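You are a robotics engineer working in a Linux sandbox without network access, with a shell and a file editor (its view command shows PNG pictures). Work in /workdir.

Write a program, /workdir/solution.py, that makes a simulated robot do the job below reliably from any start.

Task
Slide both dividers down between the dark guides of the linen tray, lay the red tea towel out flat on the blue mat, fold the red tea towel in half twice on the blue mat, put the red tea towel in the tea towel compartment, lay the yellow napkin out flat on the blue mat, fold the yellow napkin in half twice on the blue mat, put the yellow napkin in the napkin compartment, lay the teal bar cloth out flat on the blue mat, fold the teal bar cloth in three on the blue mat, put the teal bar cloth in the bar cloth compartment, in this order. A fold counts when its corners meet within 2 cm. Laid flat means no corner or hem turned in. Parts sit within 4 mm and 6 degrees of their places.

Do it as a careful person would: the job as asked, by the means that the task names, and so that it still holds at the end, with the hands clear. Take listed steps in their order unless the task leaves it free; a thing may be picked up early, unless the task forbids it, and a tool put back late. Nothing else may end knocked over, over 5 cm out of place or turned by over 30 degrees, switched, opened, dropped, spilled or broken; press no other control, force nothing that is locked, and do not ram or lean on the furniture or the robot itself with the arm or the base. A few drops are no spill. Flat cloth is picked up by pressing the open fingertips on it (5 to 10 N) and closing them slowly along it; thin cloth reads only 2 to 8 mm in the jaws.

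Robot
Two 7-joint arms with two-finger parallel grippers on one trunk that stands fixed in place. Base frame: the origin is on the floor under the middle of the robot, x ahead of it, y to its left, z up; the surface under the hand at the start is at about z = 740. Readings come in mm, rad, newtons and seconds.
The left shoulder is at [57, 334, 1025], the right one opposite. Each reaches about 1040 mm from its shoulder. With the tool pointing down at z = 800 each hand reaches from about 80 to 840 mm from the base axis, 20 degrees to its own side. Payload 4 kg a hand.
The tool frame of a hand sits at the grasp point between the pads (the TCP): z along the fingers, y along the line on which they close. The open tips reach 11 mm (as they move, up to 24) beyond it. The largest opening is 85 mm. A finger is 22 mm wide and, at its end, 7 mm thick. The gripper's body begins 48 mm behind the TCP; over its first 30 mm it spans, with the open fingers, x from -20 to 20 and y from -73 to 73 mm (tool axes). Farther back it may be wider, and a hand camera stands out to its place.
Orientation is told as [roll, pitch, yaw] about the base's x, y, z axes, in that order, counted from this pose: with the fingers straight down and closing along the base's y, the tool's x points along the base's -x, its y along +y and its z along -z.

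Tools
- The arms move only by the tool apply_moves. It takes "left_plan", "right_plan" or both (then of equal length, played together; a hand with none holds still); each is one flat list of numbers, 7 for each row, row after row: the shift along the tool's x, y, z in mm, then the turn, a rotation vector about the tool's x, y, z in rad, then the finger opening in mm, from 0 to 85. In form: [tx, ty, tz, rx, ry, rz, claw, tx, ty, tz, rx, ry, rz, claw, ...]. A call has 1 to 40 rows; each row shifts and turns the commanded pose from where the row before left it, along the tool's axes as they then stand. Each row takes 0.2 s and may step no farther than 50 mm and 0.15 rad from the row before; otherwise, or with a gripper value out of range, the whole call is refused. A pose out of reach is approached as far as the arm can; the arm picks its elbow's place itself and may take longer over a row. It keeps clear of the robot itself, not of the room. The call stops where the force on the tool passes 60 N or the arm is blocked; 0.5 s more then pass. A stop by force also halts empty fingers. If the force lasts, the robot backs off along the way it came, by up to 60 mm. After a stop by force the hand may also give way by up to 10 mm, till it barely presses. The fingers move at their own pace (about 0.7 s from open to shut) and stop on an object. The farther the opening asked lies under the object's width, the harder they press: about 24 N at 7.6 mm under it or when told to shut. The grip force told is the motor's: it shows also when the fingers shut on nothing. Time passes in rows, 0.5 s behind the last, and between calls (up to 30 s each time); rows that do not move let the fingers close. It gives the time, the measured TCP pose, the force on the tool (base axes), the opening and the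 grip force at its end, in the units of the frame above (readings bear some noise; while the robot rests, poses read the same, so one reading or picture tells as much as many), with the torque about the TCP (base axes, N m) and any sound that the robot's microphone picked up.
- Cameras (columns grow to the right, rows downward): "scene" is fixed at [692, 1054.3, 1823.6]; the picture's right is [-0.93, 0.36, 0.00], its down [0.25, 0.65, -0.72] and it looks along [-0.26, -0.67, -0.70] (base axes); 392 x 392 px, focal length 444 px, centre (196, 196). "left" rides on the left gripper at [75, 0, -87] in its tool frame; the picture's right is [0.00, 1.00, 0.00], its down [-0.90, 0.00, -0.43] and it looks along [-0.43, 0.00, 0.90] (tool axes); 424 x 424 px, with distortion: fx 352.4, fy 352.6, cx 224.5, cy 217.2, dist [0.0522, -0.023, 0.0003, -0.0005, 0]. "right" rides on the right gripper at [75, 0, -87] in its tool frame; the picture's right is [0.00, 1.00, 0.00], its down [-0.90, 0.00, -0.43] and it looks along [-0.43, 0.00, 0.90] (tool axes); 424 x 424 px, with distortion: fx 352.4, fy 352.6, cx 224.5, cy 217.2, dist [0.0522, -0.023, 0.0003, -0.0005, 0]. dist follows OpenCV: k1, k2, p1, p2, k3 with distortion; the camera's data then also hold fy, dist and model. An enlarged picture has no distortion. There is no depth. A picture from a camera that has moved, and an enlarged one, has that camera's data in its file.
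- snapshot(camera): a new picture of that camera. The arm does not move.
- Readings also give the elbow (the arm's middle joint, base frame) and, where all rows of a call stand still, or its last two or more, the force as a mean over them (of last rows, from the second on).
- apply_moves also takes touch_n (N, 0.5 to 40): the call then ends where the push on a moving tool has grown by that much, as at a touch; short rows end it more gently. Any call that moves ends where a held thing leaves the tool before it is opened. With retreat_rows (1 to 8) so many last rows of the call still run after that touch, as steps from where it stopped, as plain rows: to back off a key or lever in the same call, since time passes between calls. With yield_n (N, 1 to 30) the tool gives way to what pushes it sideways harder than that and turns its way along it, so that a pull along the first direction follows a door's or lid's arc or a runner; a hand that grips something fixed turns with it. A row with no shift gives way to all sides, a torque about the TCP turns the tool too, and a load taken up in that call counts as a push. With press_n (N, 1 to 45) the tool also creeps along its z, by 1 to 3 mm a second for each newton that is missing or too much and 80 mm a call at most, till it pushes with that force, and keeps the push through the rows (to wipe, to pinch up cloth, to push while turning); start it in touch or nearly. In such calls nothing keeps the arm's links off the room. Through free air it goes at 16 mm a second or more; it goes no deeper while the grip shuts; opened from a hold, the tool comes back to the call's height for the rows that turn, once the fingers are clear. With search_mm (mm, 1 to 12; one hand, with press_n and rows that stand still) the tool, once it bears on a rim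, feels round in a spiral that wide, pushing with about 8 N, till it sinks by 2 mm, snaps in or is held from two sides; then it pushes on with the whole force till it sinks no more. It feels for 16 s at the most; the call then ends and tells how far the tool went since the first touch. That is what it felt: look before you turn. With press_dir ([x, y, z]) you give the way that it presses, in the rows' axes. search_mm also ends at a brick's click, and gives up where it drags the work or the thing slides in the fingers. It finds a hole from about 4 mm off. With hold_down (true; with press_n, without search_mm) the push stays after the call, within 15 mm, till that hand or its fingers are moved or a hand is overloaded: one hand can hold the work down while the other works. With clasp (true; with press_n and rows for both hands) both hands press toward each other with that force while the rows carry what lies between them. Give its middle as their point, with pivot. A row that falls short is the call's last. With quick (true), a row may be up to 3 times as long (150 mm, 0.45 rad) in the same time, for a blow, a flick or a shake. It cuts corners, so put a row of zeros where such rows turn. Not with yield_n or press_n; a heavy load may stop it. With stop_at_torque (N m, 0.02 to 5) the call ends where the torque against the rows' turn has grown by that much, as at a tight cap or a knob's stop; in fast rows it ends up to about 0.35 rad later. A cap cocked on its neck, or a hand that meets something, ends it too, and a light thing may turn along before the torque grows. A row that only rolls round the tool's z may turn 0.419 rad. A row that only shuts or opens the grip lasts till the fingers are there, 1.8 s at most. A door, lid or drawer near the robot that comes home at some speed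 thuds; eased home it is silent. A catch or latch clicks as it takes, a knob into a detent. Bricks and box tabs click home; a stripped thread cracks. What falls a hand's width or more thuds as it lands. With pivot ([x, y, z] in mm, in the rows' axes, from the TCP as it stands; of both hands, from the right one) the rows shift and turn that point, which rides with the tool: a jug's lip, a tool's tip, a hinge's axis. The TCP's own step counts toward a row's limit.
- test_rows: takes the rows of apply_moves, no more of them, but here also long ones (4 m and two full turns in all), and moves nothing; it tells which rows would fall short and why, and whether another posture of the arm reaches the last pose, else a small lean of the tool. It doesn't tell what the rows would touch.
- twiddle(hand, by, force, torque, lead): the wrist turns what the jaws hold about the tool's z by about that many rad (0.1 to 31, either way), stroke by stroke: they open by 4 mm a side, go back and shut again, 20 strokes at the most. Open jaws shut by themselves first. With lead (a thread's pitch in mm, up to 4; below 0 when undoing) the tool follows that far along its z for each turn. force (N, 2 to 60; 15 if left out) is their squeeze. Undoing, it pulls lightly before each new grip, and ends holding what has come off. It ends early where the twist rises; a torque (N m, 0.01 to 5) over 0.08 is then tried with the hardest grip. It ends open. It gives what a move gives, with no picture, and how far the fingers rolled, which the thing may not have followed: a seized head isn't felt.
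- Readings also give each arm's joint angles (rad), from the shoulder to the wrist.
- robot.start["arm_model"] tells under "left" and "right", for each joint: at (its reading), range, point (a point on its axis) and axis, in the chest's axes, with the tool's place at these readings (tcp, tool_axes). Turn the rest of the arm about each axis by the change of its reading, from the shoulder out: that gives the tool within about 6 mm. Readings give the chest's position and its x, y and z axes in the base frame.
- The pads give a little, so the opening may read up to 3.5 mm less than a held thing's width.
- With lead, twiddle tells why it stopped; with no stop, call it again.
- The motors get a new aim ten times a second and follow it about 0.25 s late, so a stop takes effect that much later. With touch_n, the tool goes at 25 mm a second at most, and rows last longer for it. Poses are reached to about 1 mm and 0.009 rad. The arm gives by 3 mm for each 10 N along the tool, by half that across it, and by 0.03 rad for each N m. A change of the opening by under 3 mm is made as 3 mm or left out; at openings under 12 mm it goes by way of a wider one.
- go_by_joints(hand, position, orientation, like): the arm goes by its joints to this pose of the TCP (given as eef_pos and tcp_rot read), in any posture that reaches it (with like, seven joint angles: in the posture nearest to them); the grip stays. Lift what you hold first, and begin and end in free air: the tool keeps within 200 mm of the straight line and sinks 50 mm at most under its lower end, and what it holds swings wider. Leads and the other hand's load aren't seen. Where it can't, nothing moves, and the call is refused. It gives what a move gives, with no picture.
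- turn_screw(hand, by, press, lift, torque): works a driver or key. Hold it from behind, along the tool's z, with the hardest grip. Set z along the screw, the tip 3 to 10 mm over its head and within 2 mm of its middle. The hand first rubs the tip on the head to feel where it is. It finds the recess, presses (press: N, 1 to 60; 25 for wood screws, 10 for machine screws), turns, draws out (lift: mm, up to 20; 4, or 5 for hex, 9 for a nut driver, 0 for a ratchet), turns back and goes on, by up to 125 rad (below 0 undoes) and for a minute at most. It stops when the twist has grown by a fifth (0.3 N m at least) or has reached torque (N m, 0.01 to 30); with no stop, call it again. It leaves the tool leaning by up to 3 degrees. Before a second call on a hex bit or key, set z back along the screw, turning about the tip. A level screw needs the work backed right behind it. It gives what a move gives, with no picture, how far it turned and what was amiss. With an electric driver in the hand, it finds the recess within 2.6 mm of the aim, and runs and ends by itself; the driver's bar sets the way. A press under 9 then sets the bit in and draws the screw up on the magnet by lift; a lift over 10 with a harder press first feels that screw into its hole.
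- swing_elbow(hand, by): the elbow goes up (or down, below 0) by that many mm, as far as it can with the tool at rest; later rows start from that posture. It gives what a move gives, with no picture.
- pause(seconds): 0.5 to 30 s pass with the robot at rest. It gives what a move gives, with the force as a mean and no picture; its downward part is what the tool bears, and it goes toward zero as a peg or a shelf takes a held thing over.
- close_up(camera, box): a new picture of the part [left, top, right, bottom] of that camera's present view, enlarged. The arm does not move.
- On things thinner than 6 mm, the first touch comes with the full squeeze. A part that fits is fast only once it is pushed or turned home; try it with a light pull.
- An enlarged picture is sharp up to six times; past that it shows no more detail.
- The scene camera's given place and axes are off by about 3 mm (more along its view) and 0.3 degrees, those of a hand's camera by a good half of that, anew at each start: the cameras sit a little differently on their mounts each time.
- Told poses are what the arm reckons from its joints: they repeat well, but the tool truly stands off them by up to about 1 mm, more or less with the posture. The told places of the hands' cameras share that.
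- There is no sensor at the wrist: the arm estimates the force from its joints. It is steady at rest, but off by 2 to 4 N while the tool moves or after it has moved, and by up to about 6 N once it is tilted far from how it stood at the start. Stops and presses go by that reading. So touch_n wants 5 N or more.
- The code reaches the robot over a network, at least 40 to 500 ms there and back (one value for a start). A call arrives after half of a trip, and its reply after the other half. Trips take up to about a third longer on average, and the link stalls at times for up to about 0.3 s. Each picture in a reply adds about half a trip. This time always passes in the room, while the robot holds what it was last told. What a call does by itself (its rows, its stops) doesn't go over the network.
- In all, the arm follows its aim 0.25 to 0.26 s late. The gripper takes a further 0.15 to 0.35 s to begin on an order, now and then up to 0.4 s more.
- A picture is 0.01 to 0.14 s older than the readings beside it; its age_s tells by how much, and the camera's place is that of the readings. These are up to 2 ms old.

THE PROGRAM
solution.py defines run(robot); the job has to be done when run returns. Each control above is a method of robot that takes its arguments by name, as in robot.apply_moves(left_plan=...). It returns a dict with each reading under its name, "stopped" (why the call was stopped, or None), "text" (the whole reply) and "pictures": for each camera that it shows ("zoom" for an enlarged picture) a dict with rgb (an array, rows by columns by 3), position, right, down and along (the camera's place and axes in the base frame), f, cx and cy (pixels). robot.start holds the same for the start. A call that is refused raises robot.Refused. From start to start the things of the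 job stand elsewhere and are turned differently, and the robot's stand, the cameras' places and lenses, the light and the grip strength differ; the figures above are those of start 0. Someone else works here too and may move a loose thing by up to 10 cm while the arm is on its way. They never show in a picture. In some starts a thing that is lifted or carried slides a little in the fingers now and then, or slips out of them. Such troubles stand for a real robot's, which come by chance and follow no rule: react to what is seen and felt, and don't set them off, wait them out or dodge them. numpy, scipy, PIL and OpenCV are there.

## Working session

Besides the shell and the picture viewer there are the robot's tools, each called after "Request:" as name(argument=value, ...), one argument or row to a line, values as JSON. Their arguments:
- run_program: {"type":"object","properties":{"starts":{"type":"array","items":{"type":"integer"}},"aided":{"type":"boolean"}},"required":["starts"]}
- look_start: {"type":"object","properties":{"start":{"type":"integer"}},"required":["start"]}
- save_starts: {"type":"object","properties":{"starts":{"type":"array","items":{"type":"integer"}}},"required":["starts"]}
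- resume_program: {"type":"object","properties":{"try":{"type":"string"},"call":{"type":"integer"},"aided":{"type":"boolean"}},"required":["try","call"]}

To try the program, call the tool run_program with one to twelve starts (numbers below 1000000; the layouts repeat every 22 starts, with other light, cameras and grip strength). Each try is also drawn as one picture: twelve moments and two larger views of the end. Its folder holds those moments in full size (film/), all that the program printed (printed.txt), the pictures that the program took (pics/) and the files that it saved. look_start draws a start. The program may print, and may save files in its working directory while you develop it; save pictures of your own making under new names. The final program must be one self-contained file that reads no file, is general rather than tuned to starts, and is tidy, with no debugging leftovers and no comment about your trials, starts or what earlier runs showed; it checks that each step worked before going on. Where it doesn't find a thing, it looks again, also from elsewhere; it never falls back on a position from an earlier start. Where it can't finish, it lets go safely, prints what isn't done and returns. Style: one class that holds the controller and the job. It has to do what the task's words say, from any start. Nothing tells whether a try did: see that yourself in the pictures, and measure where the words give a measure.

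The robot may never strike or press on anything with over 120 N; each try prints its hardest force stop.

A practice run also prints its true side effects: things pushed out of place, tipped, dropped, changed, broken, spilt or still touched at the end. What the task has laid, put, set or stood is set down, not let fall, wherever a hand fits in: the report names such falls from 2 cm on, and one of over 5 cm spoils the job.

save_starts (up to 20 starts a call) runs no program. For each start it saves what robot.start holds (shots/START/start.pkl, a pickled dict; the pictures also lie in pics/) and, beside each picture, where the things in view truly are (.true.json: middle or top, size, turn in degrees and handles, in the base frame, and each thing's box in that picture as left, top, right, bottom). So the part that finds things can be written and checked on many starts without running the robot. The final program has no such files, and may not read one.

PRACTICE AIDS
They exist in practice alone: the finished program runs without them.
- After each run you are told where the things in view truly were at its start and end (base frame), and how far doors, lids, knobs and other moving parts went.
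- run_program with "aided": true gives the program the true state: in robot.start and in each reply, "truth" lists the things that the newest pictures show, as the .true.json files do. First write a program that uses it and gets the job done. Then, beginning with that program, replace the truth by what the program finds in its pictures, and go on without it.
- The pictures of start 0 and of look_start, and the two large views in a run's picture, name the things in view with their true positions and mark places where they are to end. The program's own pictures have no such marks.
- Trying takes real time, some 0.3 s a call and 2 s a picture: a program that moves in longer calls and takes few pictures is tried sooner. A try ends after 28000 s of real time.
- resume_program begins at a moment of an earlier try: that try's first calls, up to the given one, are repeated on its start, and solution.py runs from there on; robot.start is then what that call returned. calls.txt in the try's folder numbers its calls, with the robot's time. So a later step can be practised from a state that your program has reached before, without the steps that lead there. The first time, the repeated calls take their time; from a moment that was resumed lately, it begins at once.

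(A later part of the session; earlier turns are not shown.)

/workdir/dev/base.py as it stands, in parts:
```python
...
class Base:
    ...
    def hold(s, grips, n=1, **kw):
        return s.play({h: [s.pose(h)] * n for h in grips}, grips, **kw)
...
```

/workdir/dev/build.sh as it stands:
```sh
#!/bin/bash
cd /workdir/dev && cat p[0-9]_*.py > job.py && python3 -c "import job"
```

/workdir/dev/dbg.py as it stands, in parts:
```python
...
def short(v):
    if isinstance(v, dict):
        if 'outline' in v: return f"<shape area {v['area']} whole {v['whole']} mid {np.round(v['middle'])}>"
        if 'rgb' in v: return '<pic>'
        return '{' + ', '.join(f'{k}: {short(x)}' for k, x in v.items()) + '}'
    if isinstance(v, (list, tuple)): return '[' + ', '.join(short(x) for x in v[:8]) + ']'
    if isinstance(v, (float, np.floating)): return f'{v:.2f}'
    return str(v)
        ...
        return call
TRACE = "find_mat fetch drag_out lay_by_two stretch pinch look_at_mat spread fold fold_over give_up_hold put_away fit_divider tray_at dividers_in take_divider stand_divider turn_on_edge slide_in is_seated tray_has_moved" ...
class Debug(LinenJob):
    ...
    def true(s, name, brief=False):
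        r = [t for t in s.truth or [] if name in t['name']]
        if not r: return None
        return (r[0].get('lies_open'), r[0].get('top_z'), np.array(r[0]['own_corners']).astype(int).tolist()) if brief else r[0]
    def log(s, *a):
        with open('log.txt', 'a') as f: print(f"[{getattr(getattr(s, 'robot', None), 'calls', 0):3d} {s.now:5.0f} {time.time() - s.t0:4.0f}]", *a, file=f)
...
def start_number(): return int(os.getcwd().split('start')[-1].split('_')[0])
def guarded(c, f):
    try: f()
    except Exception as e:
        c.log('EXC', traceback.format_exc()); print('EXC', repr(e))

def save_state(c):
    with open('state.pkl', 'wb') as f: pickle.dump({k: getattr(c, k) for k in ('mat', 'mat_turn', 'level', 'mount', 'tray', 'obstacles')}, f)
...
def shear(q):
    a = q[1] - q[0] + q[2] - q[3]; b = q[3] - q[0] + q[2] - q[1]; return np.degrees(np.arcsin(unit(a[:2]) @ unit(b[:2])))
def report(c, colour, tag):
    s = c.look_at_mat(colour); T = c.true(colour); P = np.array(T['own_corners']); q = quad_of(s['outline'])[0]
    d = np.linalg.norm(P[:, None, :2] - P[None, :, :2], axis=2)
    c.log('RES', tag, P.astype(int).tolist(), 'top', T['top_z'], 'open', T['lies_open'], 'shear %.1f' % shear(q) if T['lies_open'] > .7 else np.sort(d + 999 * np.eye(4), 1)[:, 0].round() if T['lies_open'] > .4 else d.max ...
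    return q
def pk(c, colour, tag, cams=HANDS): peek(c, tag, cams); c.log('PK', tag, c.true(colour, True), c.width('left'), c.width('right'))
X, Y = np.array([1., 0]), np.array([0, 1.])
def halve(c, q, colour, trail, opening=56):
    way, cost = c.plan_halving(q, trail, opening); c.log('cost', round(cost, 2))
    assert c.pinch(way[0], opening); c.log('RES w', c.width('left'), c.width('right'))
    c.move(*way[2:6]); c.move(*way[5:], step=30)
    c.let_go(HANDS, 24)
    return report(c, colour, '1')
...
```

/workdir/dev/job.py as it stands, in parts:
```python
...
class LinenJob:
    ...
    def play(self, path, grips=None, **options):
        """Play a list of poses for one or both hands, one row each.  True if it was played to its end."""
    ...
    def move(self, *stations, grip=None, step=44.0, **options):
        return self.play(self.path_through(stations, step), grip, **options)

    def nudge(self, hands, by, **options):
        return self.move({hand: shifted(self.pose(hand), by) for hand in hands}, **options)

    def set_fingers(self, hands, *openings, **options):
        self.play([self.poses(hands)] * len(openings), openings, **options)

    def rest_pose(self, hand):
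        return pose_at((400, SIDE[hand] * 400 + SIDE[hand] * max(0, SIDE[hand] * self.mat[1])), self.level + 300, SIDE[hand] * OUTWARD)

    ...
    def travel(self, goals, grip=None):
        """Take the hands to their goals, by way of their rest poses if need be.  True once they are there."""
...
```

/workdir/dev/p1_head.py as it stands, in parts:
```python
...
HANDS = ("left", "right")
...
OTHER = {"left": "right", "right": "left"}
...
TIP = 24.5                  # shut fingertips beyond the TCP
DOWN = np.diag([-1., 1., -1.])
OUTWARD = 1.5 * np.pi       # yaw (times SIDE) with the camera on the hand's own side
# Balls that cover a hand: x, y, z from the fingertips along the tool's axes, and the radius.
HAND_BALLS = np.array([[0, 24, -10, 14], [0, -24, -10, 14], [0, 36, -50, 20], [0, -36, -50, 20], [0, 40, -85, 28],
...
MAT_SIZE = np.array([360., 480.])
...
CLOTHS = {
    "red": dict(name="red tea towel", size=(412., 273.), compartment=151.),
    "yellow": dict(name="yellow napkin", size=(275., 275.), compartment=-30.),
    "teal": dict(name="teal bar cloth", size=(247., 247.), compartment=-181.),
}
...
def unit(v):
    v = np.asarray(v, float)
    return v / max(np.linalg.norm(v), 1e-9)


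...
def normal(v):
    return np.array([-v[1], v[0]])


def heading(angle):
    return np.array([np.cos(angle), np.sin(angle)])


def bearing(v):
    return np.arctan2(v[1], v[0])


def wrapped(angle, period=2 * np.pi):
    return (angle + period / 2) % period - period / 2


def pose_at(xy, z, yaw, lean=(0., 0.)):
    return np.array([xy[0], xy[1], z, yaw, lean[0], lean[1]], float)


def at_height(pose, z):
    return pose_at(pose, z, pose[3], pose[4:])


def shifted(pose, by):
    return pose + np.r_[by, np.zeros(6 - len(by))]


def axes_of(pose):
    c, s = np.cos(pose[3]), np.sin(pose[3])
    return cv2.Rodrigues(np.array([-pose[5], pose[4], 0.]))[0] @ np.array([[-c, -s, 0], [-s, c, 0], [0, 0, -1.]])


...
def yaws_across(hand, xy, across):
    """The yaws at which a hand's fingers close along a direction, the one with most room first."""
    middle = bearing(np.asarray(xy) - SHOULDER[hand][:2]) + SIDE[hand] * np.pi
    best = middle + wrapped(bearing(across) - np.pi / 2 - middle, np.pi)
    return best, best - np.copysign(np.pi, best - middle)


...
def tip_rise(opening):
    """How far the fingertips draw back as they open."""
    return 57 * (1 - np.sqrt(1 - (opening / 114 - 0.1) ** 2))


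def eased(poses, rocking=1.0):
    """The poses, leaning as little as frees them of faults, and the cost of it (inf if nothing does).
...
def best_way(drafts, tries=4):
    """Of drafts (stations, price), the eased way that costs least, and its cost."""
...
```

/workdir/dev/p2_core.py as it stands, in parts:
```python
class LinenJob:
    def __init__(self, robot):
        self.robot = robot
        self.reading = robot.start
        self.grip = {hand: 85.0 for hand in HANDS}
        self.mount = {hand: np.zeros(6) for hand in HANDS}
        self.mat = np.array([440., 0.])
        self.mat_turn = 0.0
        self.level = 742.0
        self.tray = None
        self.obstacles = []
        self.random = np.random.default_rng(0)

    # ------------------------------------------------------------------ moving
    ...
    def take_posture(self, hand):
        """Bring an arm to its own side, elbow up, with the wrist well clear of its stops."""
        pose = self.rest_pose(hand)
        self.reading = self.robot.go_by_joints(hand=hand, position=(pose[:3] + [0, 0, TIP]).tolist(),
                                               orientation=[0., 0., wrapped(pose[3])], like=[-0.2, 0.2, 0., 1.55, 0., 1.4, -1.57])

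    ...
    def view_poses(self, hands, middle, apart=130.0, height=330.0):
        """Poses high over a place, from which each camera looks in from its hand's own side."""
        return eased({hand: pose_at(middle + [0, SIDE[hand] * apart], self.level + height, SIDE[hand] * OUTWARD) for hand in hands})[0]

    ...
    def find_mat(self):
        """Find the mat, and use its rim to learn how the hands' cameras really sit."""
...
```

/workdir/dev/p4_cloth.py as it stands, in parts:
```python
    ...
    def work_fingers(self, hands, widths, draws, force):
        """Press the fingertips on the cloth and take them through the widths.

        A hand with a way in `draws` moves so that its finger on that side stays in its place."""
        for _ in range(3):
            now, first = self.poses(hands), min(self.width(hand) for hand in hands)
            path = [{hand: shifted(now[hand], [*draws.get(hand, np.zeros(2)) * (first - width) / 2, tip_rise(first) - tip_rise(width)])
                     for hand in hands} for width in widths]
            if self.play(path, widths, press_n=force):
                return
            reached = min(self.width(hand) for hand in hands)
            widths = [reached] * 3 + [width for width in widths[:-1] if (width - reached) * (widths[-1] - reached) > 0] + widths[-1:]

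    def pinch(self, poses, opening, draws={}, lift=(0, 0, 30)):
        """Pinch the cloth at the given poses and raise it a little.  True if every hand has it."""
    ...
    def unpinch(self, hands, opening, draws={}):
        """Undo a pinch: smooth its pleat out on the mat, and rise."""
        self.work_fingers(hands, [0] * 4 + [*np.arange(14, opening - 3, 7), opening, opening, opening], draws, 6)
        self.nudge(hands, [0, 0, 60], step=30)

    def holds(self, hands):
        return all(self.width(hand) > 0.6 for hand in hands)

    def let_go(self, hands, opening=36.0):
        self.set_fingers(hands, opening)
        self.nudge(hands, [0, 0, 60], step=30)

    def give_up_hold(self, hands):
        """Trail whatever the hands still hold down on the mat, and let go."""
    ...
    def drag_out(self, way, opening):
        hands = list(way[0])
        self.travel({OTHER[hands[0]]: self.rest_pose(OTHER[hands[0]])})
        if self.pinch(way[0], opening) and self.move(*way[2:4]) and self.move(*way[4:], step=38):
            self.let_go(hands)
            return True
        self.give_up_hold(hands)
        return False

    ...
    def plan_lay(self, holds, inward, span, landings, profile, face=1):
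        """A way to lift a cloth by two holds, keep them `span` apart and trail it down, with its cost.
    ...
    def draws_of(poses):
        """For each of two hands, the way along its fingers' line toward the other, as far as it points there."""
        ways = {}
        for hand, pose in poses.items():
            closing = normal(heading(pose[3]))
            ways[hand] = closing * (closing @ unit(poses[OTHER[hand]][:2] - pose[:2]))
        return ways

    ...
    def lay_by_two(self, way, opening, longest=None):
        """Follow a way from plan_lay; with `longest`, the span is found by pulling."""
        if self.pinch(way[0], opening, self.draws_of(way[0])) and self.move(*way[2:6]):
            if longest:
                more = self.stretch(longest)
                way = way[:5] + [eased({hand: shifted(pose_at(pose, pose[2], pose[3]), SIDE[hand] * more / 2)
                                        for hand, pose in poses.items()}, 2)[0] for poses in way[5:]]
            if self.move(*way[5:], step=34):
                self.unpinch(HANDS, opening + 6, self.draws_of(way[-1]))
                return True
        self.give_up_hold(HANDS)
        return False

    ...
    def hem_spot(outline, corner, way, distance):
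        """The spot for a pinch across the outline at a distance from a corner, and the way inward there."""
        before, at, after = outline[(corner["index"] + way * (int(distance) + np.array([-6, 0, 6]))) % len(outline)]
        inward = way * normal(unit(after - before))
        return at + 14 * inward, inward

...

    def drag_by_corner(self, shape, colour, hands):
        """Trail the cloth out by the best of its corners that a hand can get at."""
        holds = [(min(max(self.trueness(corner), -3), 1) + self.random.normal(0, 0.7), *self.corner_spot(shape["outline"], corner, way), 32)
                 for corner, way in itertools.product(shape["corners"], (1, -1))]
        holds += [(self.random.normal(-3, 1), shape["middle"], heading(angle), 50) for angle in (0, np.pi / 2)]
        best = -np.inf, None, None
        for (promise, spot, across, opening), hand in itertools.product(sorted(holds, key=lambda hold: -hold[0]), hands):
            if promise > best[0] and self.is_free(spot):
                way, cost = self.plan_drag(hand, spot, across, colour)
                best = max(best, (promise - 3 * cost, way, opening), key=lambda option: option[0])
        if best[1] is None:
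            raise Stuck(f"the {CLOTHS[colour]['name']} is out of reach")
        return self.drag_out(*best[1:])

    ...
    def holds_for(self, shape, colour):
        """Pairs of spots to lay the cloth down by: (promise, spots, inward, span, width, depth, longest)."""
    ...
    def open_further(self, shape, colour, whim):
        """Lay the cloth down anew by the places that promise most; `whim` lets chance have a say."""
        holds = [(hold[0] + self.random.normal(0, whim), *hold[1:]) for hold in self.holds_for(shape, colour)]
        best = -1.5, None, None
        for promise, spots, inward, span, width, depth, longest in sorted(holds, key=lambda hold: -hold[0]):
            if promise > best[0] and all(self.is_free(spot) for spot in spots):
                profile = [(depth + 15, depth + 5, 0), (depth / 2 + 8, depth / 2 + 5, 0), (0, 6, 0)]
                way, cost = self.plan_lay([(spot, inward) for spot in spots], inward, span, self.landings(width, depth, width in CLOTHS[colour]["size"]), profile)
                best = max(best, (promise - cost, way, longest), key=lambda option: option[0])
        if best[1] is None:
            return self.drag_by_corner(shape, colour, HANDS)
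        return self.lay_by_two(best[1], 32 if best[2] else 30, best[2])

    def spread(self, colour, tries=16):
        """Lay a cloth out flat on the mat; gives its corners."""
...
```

View /workdir/dev/v.png

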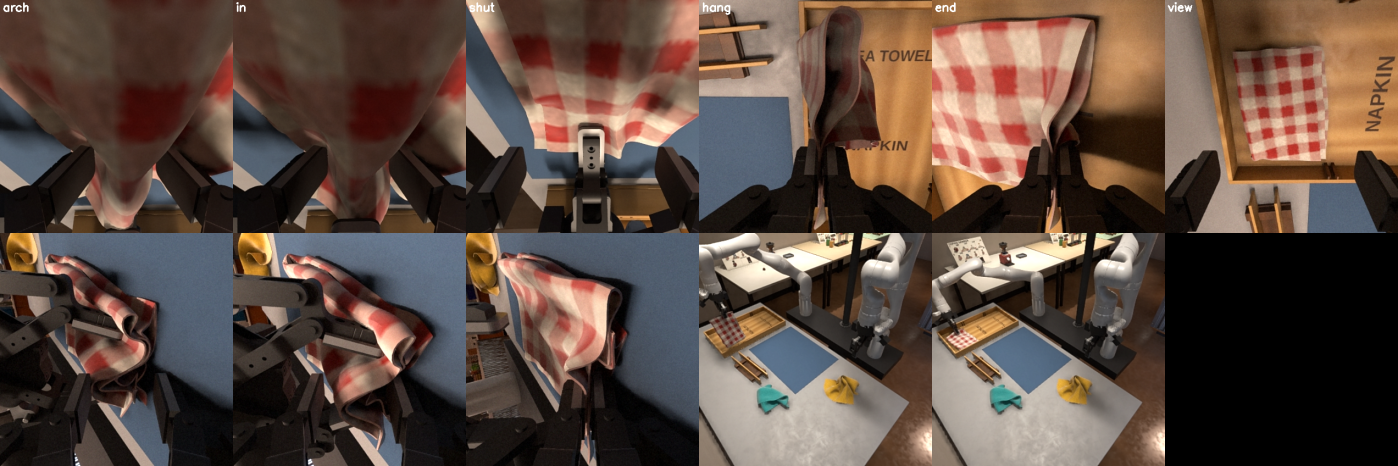

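```bash
cd /workdir
cat > dev/p5_fold.py <<'E'
    # ------------------------------------------------------------------ folding

    @staticmethod
    def facing(quad, way):
        """A figure's corners, beginning with the two of the side that lies farthest along a way."""
        return np.roll(quad, -np.argmax((quad + np.roll(quad, -1, 0)) @ way), 0)

    def lift_in_half(self, quad, trail):
        """Lift a cloth by its middle line and trail it down doubled, with the fold toward `trail`."""
        quad = self.facing(quad, trail)
        middles = (quad[[0, 1]] + quad[[3, 2]]) / 2
        along, width = unit(middles[1] - middles[0]), np.linalg.norm(middles[1] - middles[0])
        depth = np.linalg.norm(quad[0] + quad[1] - quad[2] - quad[3]) / 4
        hang = depth - 24
        middle = self.mat + [35 + depth / 2 - MAT_SIZE[0] / 2, min(MAT_SIZE[1] / 2 - width / 2 - 10, 50)]
        way, _ = self.plan_lay([(spot, normal(along)) for spot in middles + [13 * along, -13 * along]], -trail, width - 27,
                               [(trail, middle + (depth / 2 - 22) * trail, 0)],
                               [(hang + 45, hang + 35, 0), (hang / 2 + 25, hang / 2 + 15, 0.2), (0, 10, 0.4)])
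        if way and self.pinch(way[0], 56) and self.move(*way[2:6]) and self.move(*way[5:], step=30):
            self.let_go(HANDS, 24)
        else:
            self.give_up_hold(HANDS)

    def ends_of(self, quad, out, hem, inset):
        """A strip's direction, and the points of its ends that are `inset` from the side facing `hem`."""
        quad = self.facing(quad, out)
        near, far = (quad[[0, 1]], quad[[3, 2]]) if (quad[0] - quad[1]) @ hem > 0 else (quad[[1, 0]], quad[[2, 3]])
        near, far = (end[0] + inset * unit(end[1] - end[0]) for end in (near, far))
        return unit(near - far), near, far

    def scoop(self, hand, edge, out, opening, depth, arch=(85, 63)):
        """Take the edge of a folded cloth flat between the pads, while the other hand pushes it up into an arch."""
        def under(reach, height=1.5, width=opening):
            pose = pose_at(edge - reach * out, self.level + height + 6, yaws_across(hand, edge, out)[0], 1.03 * out)
            return shifted(pose, width / 2 * np.r_[-np.cos(1.03) * out, np.sin(1.03)] + tip_rise(width) * axes_of(pose)[:, 2])

        def over(height):
            yaw = max(yaws_across(helper, edge, normal(out)), key=lambda yaw: heading(yaw) @ out)
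            return pose_at(edge - (26 - 0.48 * tip_rise(wide)) * out, self.level + height + 5 - 0.88 * tip_rise(wide), yaw, -0.5 * out)

        helper, (wide, narrow) = OTHER[hand], arch
        if not self.travel({hand: under(-25, 80), helper: over(70)}, wide):
            return False
        self.set_fingers([hand], opening)
        self.move({helper: over(40)})
        self.move({helper: over(9)}, step=5, touch_n=7)
        self.work_fingers([helper], [wide] * 5 + [*np.arange(wide - 5, narrow, -5)] + [narrow] * 3, {}, 10)
        self.move({hand: under(-16, 12)}, {hand: under(-11)})
        self.hook("arch")
        self.move({hand: under(depth)}, step=10)
        self.hook("in")
        self.work_fingers([helper], [narrow] * 2 + [*np.arange(narrow + 6, wide - 5, 6)] + [wide - 5] * 2, {}, 6)
        self.play([{hand: under(depth, 2.5, opening * share)} for share in (1, 1, 0.75, 0.5, 0.25, 0, 0, 0)], 0)
        self.move({helper: shifted(self.pose(helper), [*-15 * out, 50])}, {helper: shifted(over(150), -120 * out)})
        self.move({helper: self.rest_pose(helper)})
        return self.holds([hand])

    def fold_end_over(self, quad, hem):
        """Take a strip's left end over onto its right end."""
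        back, edge, far = self.ends_of(quad, LEFTWARD, hem, 57)
        if not self.scoop("left", edge, back, 38, 22):
            return self.let_go(["left"])
        start, end = self.pose("left"), far + 20 * back
        half = np.linalg.norm(end - start[:2]) / 2
        keys = [(0.08, 0.3 * half + 10, 0.75), (0.3, 0.76 * half + 9, 0.3), (0.6, 0.76 * half + 9, 0), (0.85, 0.4 * half + 18, -0.3), (1, 18, -0.4)]
        way = [eased({"left": pose_at(start[:2] + share * (end - start[:2]), self.level + z, start[3], lean * back)})[0] for share, z, lean in keys]
        if self.move(*way, step=28):
            self.hook("end")
            return self.let_go(["left"], 50)
        self.give_up_hold(["left"])

    def turn_flap(self, quad, forth, short_of, low):
        """Pinch the rear hem at its corners and lay it over, to end `short_of` the opposite edge."""
        quad = self.facing(quad, -forth)
        along = unit(quad[1] - quad[0])
        forth, insets = normal(along), np.array([14 * along, -14 * along])
        starts = quad[:2] + insets + 13 * forth
        ends = starts + np.outer((quad[[3, 2]] - starts) @ forth - short_of - 24, forth)
        high = 0.38 * np.linalg.norm(ends - starts, axis=1).mean() + low / 2
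        keys = [(0, 0, 0, 20), (0.15, 45, 0, 4), (0.4, high, 0, 1), (0.7, high, 0.2, 1), (0.9, low + 0.4 * high, 0.3, 1), (1, low, 0.3, 4)]
        drafts = []
        for hands in itertools.permutations(HANDS):
            for yaws in itertools.product(*[yaws_across(hand, start, forth) for hand, start in zip(hands, starts)]):
                drafts.append(([({hand: pose_at(start + share * (end - start), self.level + z, yaw, lean * forth)
                                  for hand, start, end, yaw in zip(hands, starts, ends, yaws)}, rocking) for share, z, lean, rocking in keys], 0))
        way, _ = best_way(drafts)
        if way and self.pinch(way[0], 30, dict.fromkeys(HANDS, forth)) and self.move(*way[2:], step=28):
            self.hook("end")
            self.let_go(HANDS, 40)
        else:
            self.give_up_hold(HANDS)

    # ------------------------------------------------------------------ putting away

    def slide(self, quad, by):
        """Slide a folded cloth along the mat under the left hand's fingertips."""
        front = self.facing(quad, by)[:2]
        spot = front.mean(0) - 30 * unit(by)
        pose = pose_at(spot, self.level + 70, yaws_across("left", spot, front[1] - front[0])[0])
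        self.travel({"left": pose}, 60)
        self.move({"left": at_height(pose, self.level + 30)})
        self.move({"left": at_height(pose, self.level + 8)}, step=5, touch_n=6)
        self.set_fingers(["left"], *[60] * 5, press_n=5)
        self.nudge(["left"], by, step=12, press_n=5)
        self.nudge(["left"], [0, 0, 60], step=30)

    def compartment(self, colour):
        return self.tray[:2] + CLOTHS[colour]["compartment"] * heading(self.tray[3])

    def carry(self, colour, quad, hem, inset=57, opening=42, arch=(85, 63)):
        """Take a folded cloth by its open end and trail it into its compartment."""
        out, edge, far = self.ends_of(quad, -LEFTWARD, hem, inset)
        if not self.scoop("right", edge, out, opening, 24, arch):
            return self.let_go(["right"])
        start, length = self.pose("right"), np.linalg.norm(edge - far)
        hang, floor, trail = length - 24, self.level + 6, -normal(heading(self.tray[3]))
        aside = (edge - quad.mean(0)) @ normal(out) * normal(trail)
        first = self.compartment(colour) + aside - min(length / 2 + 40, 128) * trail
        yaw = start[3] + wrapped(bearing(trail) - bearing(out))
        stations = [pose_at(start[:2] - 0.2 * hang * out, self.level + 0.5 * hang, start[3], 0.5 * out),
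                    pose_at(start[:2] - 0.6 * hang * out, floor + hang + 60, start[3])]
        stations += [pose_at(first + along * trail, floor + z, yaw, lean * trail) for along, z, lean in
                     ((5, hang + 60, 0), (12, hang + 12, 0), (hang / 2 + 10, hang / 2 + 15, 0.3), (hang - 3, 15, np.clip((245 - length) / 90, 0, 0.45)))]
        way = [eased({"right": pose})[0] for pose in stations]
        if self.move(*way[:3], step=30) and self.hook("hang") and self.move(*way[3:], step=25):
            self.hook("end")
            return self.let_go(["right"], 40)
        self.give_up_hold(["right"])

    def hook(self, tag):
        return True
E
python3 - <<'E'
s=open('/workdir/dev/p1_head.py').read()
s=s.replace('DOWN = np.diag([-1., 1., -1.])\n','DOWN = np.diag([-1., 1., -1.])\nAHEAD, LEFTWARD = np.eye(2)\n')
open('/workdir/dev/p1_head.py','w').write(s)
s=open('/workdir/dev/p4_cloth.py').read()
s=s.replace("""            if self.play(path, widths, press_n=force):
""","""            downward = {"press_dir": (-axes_of(*now.values())[2]).tolist()} if len(now) == 1 else {}
            if self.play(path, widths, press_n=force, **downward):
""")
open('/workdir/dev/p4_cloth.py','w').write(s)
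E
grep -n "def \|self.tray\b" dev/p3_tray.py | head -60; sed -n '/def tray_at/,/def dividers_in/p' dev/p3_tray.py
```

```text
4:    def tray_patch(self, pic, places):
14:    def tray_in_scene(self):
15:        pic, places = self.picture("scene"), grid(self.tray[:2], 400, 2.0)
19:    def tray_has_moved(self):
22:        here, there = (fit_box(views, self.tray, TRAY, [0, 1, 3], scales) for scales in ((3,), (40, 12, 4)))
24:        return np.abs(box_corners(best, TRAY) - box_corners(self.tray, TRAY)).max() > 22
26:    def in_tray(self, along, height):
27:        return self.tray[:3] + [*along * heading(self.tray[3]), height - TRAY[2] / 2]
29:    def tray_at(self, middle):
51:    def find_tray(self):
53:            self.tray = self.tray_at(middle)
54:            if self.tray is not None:
58:    def strips_in(self, pic, places):
62:        off_tray = off_box([(pic["position"], self.level + 24, places.reshape(-1, 2))], self.tray, TRAY).reshape(seen.shape)
72:    def dividers_in(self, pics, middle):
86:        def worth(box, leeway):
105:    def find_dividers(self, near):
107:        def spotted(pic, places):
127:    def lie_of(box):
135:    def holding(hold, centre, yaw, tilt=0.0):
140:    def plan_hold(self, hand, box, goal, across):
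156:    def take_divider(self, hand, box, pose):
177:    def stand_divider(self, hand, hold, spot, yaw):
185:    def turn_on_edge(self, giver, offset, spot):
194:        def at(hand, back):
209:    def slide_in(self, hold, seat, yaw):
211:        def at(shift, height, tilt):
228:    def is_seated(self, seat, yaw):
240:    def fit_divider(self, slot):
247:            seat, across = self.in_tray(slot, 28), heading(self.tray[3])
    def tray_at(self, middle):
        """The tray's box from a close look at a place, or None; its dark guides tell which way round it stands."""
        for _ in range(3):
            places, views, pics, covered = grid(middle, 420), [], [], []
            for shift, yaw in ((-40, -OUTWARD), (40, np.pi - OUTWARD)):
                self.travel(eased({"right": pose_at(middle + [0, shift], self.level + 400, yaw)})[0], 85)
                pics.append(self.picture("right"))
                patch, seen = self.tray_patch(pics[-1], places)
                if patch is None:
                    return None
                views.append(view_of(pics[-1], patch, seen, places, self.level + 46))
                covered.append(places[patch])
            centre, size, turn = cv2.minAreaRect(np.vstack(covered).astype(np.float32))
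            tray = np.array([*centre, self.level + 22, np.radians(turn + 90 * (size[0] < size[1])), 0, 0])
            tray = fit_box(views, tray, TRAY, [0, 1, 3], (15, 4))
            if np.linalg.norm(tray[:2] - middle) < 50 and (np.abs(off_box(views, tray, TRAY)) < 3).mean() > 0.6:
                posts = np.array([[slot + a, b] for slot in SLOTS for a in (-7, 7) for b in (-136, 136)]) @ box_axes(tray)[:2, :2].T
                light = [np.median([sample(pic, (tray[:2] + way * posts)[None], tray[2])[0][0, :, 2] for pic in pics]) for way in (1, -1)]
                return tray + [0, 0, 0, np.pi * (light[0] > light[1]), 0, 0]
            middle = tray[:2]
        return None

    def find_tray(self):
        for middle in self.sightings(lambda pic, places: self.tray_patch(pic, places)[0]):
            self.tray = self.tray_at(middle)
            if self.tray is not None:
                return
        raise Stuck("the linen tray is not to be seen")

    def strips_in(self, pic, places):
        """The long patches of bamboo outside the tray on a grid of places, and the grid's seen part."""
        tint, seen = sample(pic, places, self.level + 24)
        step = places[1, 0, 0] - places[0, 0, 0]
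        off_tray = off_box([(pic["position"], self.level + 24, places.reshape(-1, 2))], self.tray, TRAY).reshape(seen.shape)
        seen &= off_tray > 4 + 4 * step
        yellow = colour_masks(tint, "yellow")[1] & seen & (tint[..., 2] > np.log(60))
        seen &= distance_to(ndimage.binary_opening(yellow)) * step > 30
        bamboo = colour_masks(tint, "bamboo")[0]
        shaded = self.on_mat(places, -20) & (tint[..., 1] < 0.02) & (distance_to(bamboo) * step < 18)
        labels = ndimage.label((bamboo | shaded) & seen, np.ones((3, 3)))[0]
        long = [k + 1 for k, spans in enumerate(ndimage.find_objects(labels)) if max(s.stop - s.start for s in spans) * step > 60]
        return np.where(np.isin(labels, long), labels, 0), seen

    def dividers_in(self, pics, middle):
```

```bash
cd /workdir; python3 - <<'E'
s=open('/workdir/dev/p5_fold.py').read()
s=s.replace("""        hang, floor, trail = length - 24, self.level + 6, -normal(heading(self.tray[3]))
""","""        hang, floor, trail = length - 24, self.level + 6, -normal(heading(wrapped(self.tray[3], np.pi)))
""")
open('/workdir/dev/p5_fold.py','w').write(s)
s=open('/workdir/dev/p4_cloth.py').read()
a=s.index('    def drag_by_corner'); b=s.index('        best = -np.inf, None, None')
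s=s[:a]+'''    def drag_by_edge(self, shape, colour, hands):
        """Trail the cloth out by a spot on its outline, well away from its corners, which would keep a crease."""
        outline = shape["outline"]
        holds = [(self.random.normal(-2.5, 0.5), shape["middle"], heading(angle), 50) for angle in (0, np.pi / 2)]
        for index in range(0, len(outline), 15):
            spot, inward = self.hem_spot(outline, {"index": index}, 1, 0)
            clearance = min([np.linalg.norm(corner["tip"] - spot) for corner in shape["corners"]] + [60])
            if cv2.pointPolygonTest(outline.astype(np.float32), tuple(map(float, spot + 10 * inward)), True) > 15:
                holds.append((self.random.normal(clearance / 20 - 3, 0.3), spot, inward, 32))
'''+s[b:]
s=s.replace('drag_by_corner','drag_by_edge')
s=s.replace("""        holds = [(hold[0] + self.random.normal(0, whim), *hold[1:]) for hold in self.holds_for(shape, colour)]
""","""        holds = [(promise + self.random.normal(0, whim) + 0.8 * sum(np.linalg.norm(spot - last) < 25 for spot in spots for last in self.pinched),
                  spots, *rest) for promise, spots, *rest in self.holds_for(shape, colour)]
""")
s=s.replace("""                self.unpinch(HANDS, opening + 6, self.draws_of(way[-1]))
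""","""                self.unpinch(HANDS, opening + 6, self.draws_of(way[-1]))
                self.pinched = [pose[:2] for pose in way[-1].values()]
""")
s=s.replace("""        hands = list(way[0])
        self.travel({OTHER""","""        hands, self.pinched = list(way[0]), []
        self.travel({OTHER""")
open('/workdir/dev/p4_cloth.py','w').write(s)
s=open('/workdir/dev/p2_core.py').read()
s=s.replace("        self.obstacles = []\n","        self.obstacles = []\n        self.pinched = []\n")
open('/workdir/dev/p2_core.py','w').write(s)
s=open('/workdir/dev/dbg.py').read()
s=s[:s.index('def halve(')]
s=s.replace('TRACE = "find_mat','TRACE = "scoop lift_in_half fold_end_over turn_flap slide carry find_mat')
s+='''def truth_setup(c, robot):
    def rect(t): return cv2.boxPoints((tuple(t['centre'][:2]), tuple(t['size'][:2]), t['yaw']))
    T = {t['name']: t for t in robot.start['truth']}
    c.obstacles = [rect(T[k]) for k in ('divider rest',) if k in T] + [rect(t) for t in robot.start['truth'] if t['name'] == 'bamboo divider']
    for h in HANDS: c.take_posture(h)
    c.find_mat(); c.tray = np.r_[c.mat + [85, -420], 764, 0, 0, 0]; save_state(c)
def final(c, colour):
    c.travel(c.view_poses(['right'], c.compartment(colour), 30, 200), 85); pk(c, colour, 'view', ['right'])
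    P = np.array(c.true(colour)['own_corners']); c.log('RES put', P.astype(int).tolist(), np.linalg.norm(P[:, None, :2] - P[None, :, :2], axis=2).max().round(), np.linalg.norm(P[:, None] - P[None], axis=2).max().round())
def hooks(c, colour, tags):
    def hook(tag):
        step = c.stack[0] if c.stack else ''
        if (step, tag) in tags or tag in tags: pk(c, colour, step[:5] + ' ' + tag, ['right' if step == 'carry' else 'left'])
        return True
    c.hook = hook
'''
open('/workdir/dev/dbg.py','w').write(s)
E
dev/build.sh
cat > solution.py <<'E'
import sys; sys.path.insert(0, '/workdir/dev')
from dbg import *
def run(robot):
    n = start_number(); c = Debug(robot)
    colour = ('red', 'yellow', 'red', 'yellow', 'teal', 'yellow', 'red', 'teal', 'red', 'yellow', 'red', 'yellow')[n % 22 % 12]
    hooks(c, colour, {'arch', ('turn_flap', 'end'), ('carry', 'hang')})
    def go():
        truth_setup(c, robot)
        q = c.spread(colour, 8); c.log('RES flat', c.true(colour, True), 'shear %.1f' % shear(q), short(c.pinched))
        if colour == 'teal':
            c.turn_flap(q, -X, 82, 14); q = report(c, colour, '1')
            c.turn_flap(q, X, 0, 24); q = report(c, colour, '2')
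            kw = dict(inset=41, opening=50, arch=(64, 46)); hem = X
        else:
            side = np.mean(c.pinched, 0) - q.mean(0) if c.pinched else -X
            trail = X if abs(side[0]) < abs(side[1]) else -np.sign(side[0]) * X * (1 if n % 4 < 2 else -1)
            c.log('RES side', side, 'trail', trail); hem = -trail; kw = {}
            c.lift_in_half(q, trail); q = report(c, colour, '1')
            c.fold_end_over(q, hem); q = report(c, colour, '2')
        gap = 175 - (c.facing(q, -Y)[:2, 1].mean() - (c.mat[1] - 272))
        if gap > 10: c.slide(q, gap * Y); q = report(c, colour, 'slid')
        c.carry(colour, q, hem, **kw); final(c, colour)
    guarded(c, go)
E
```

```text
(no output)
```

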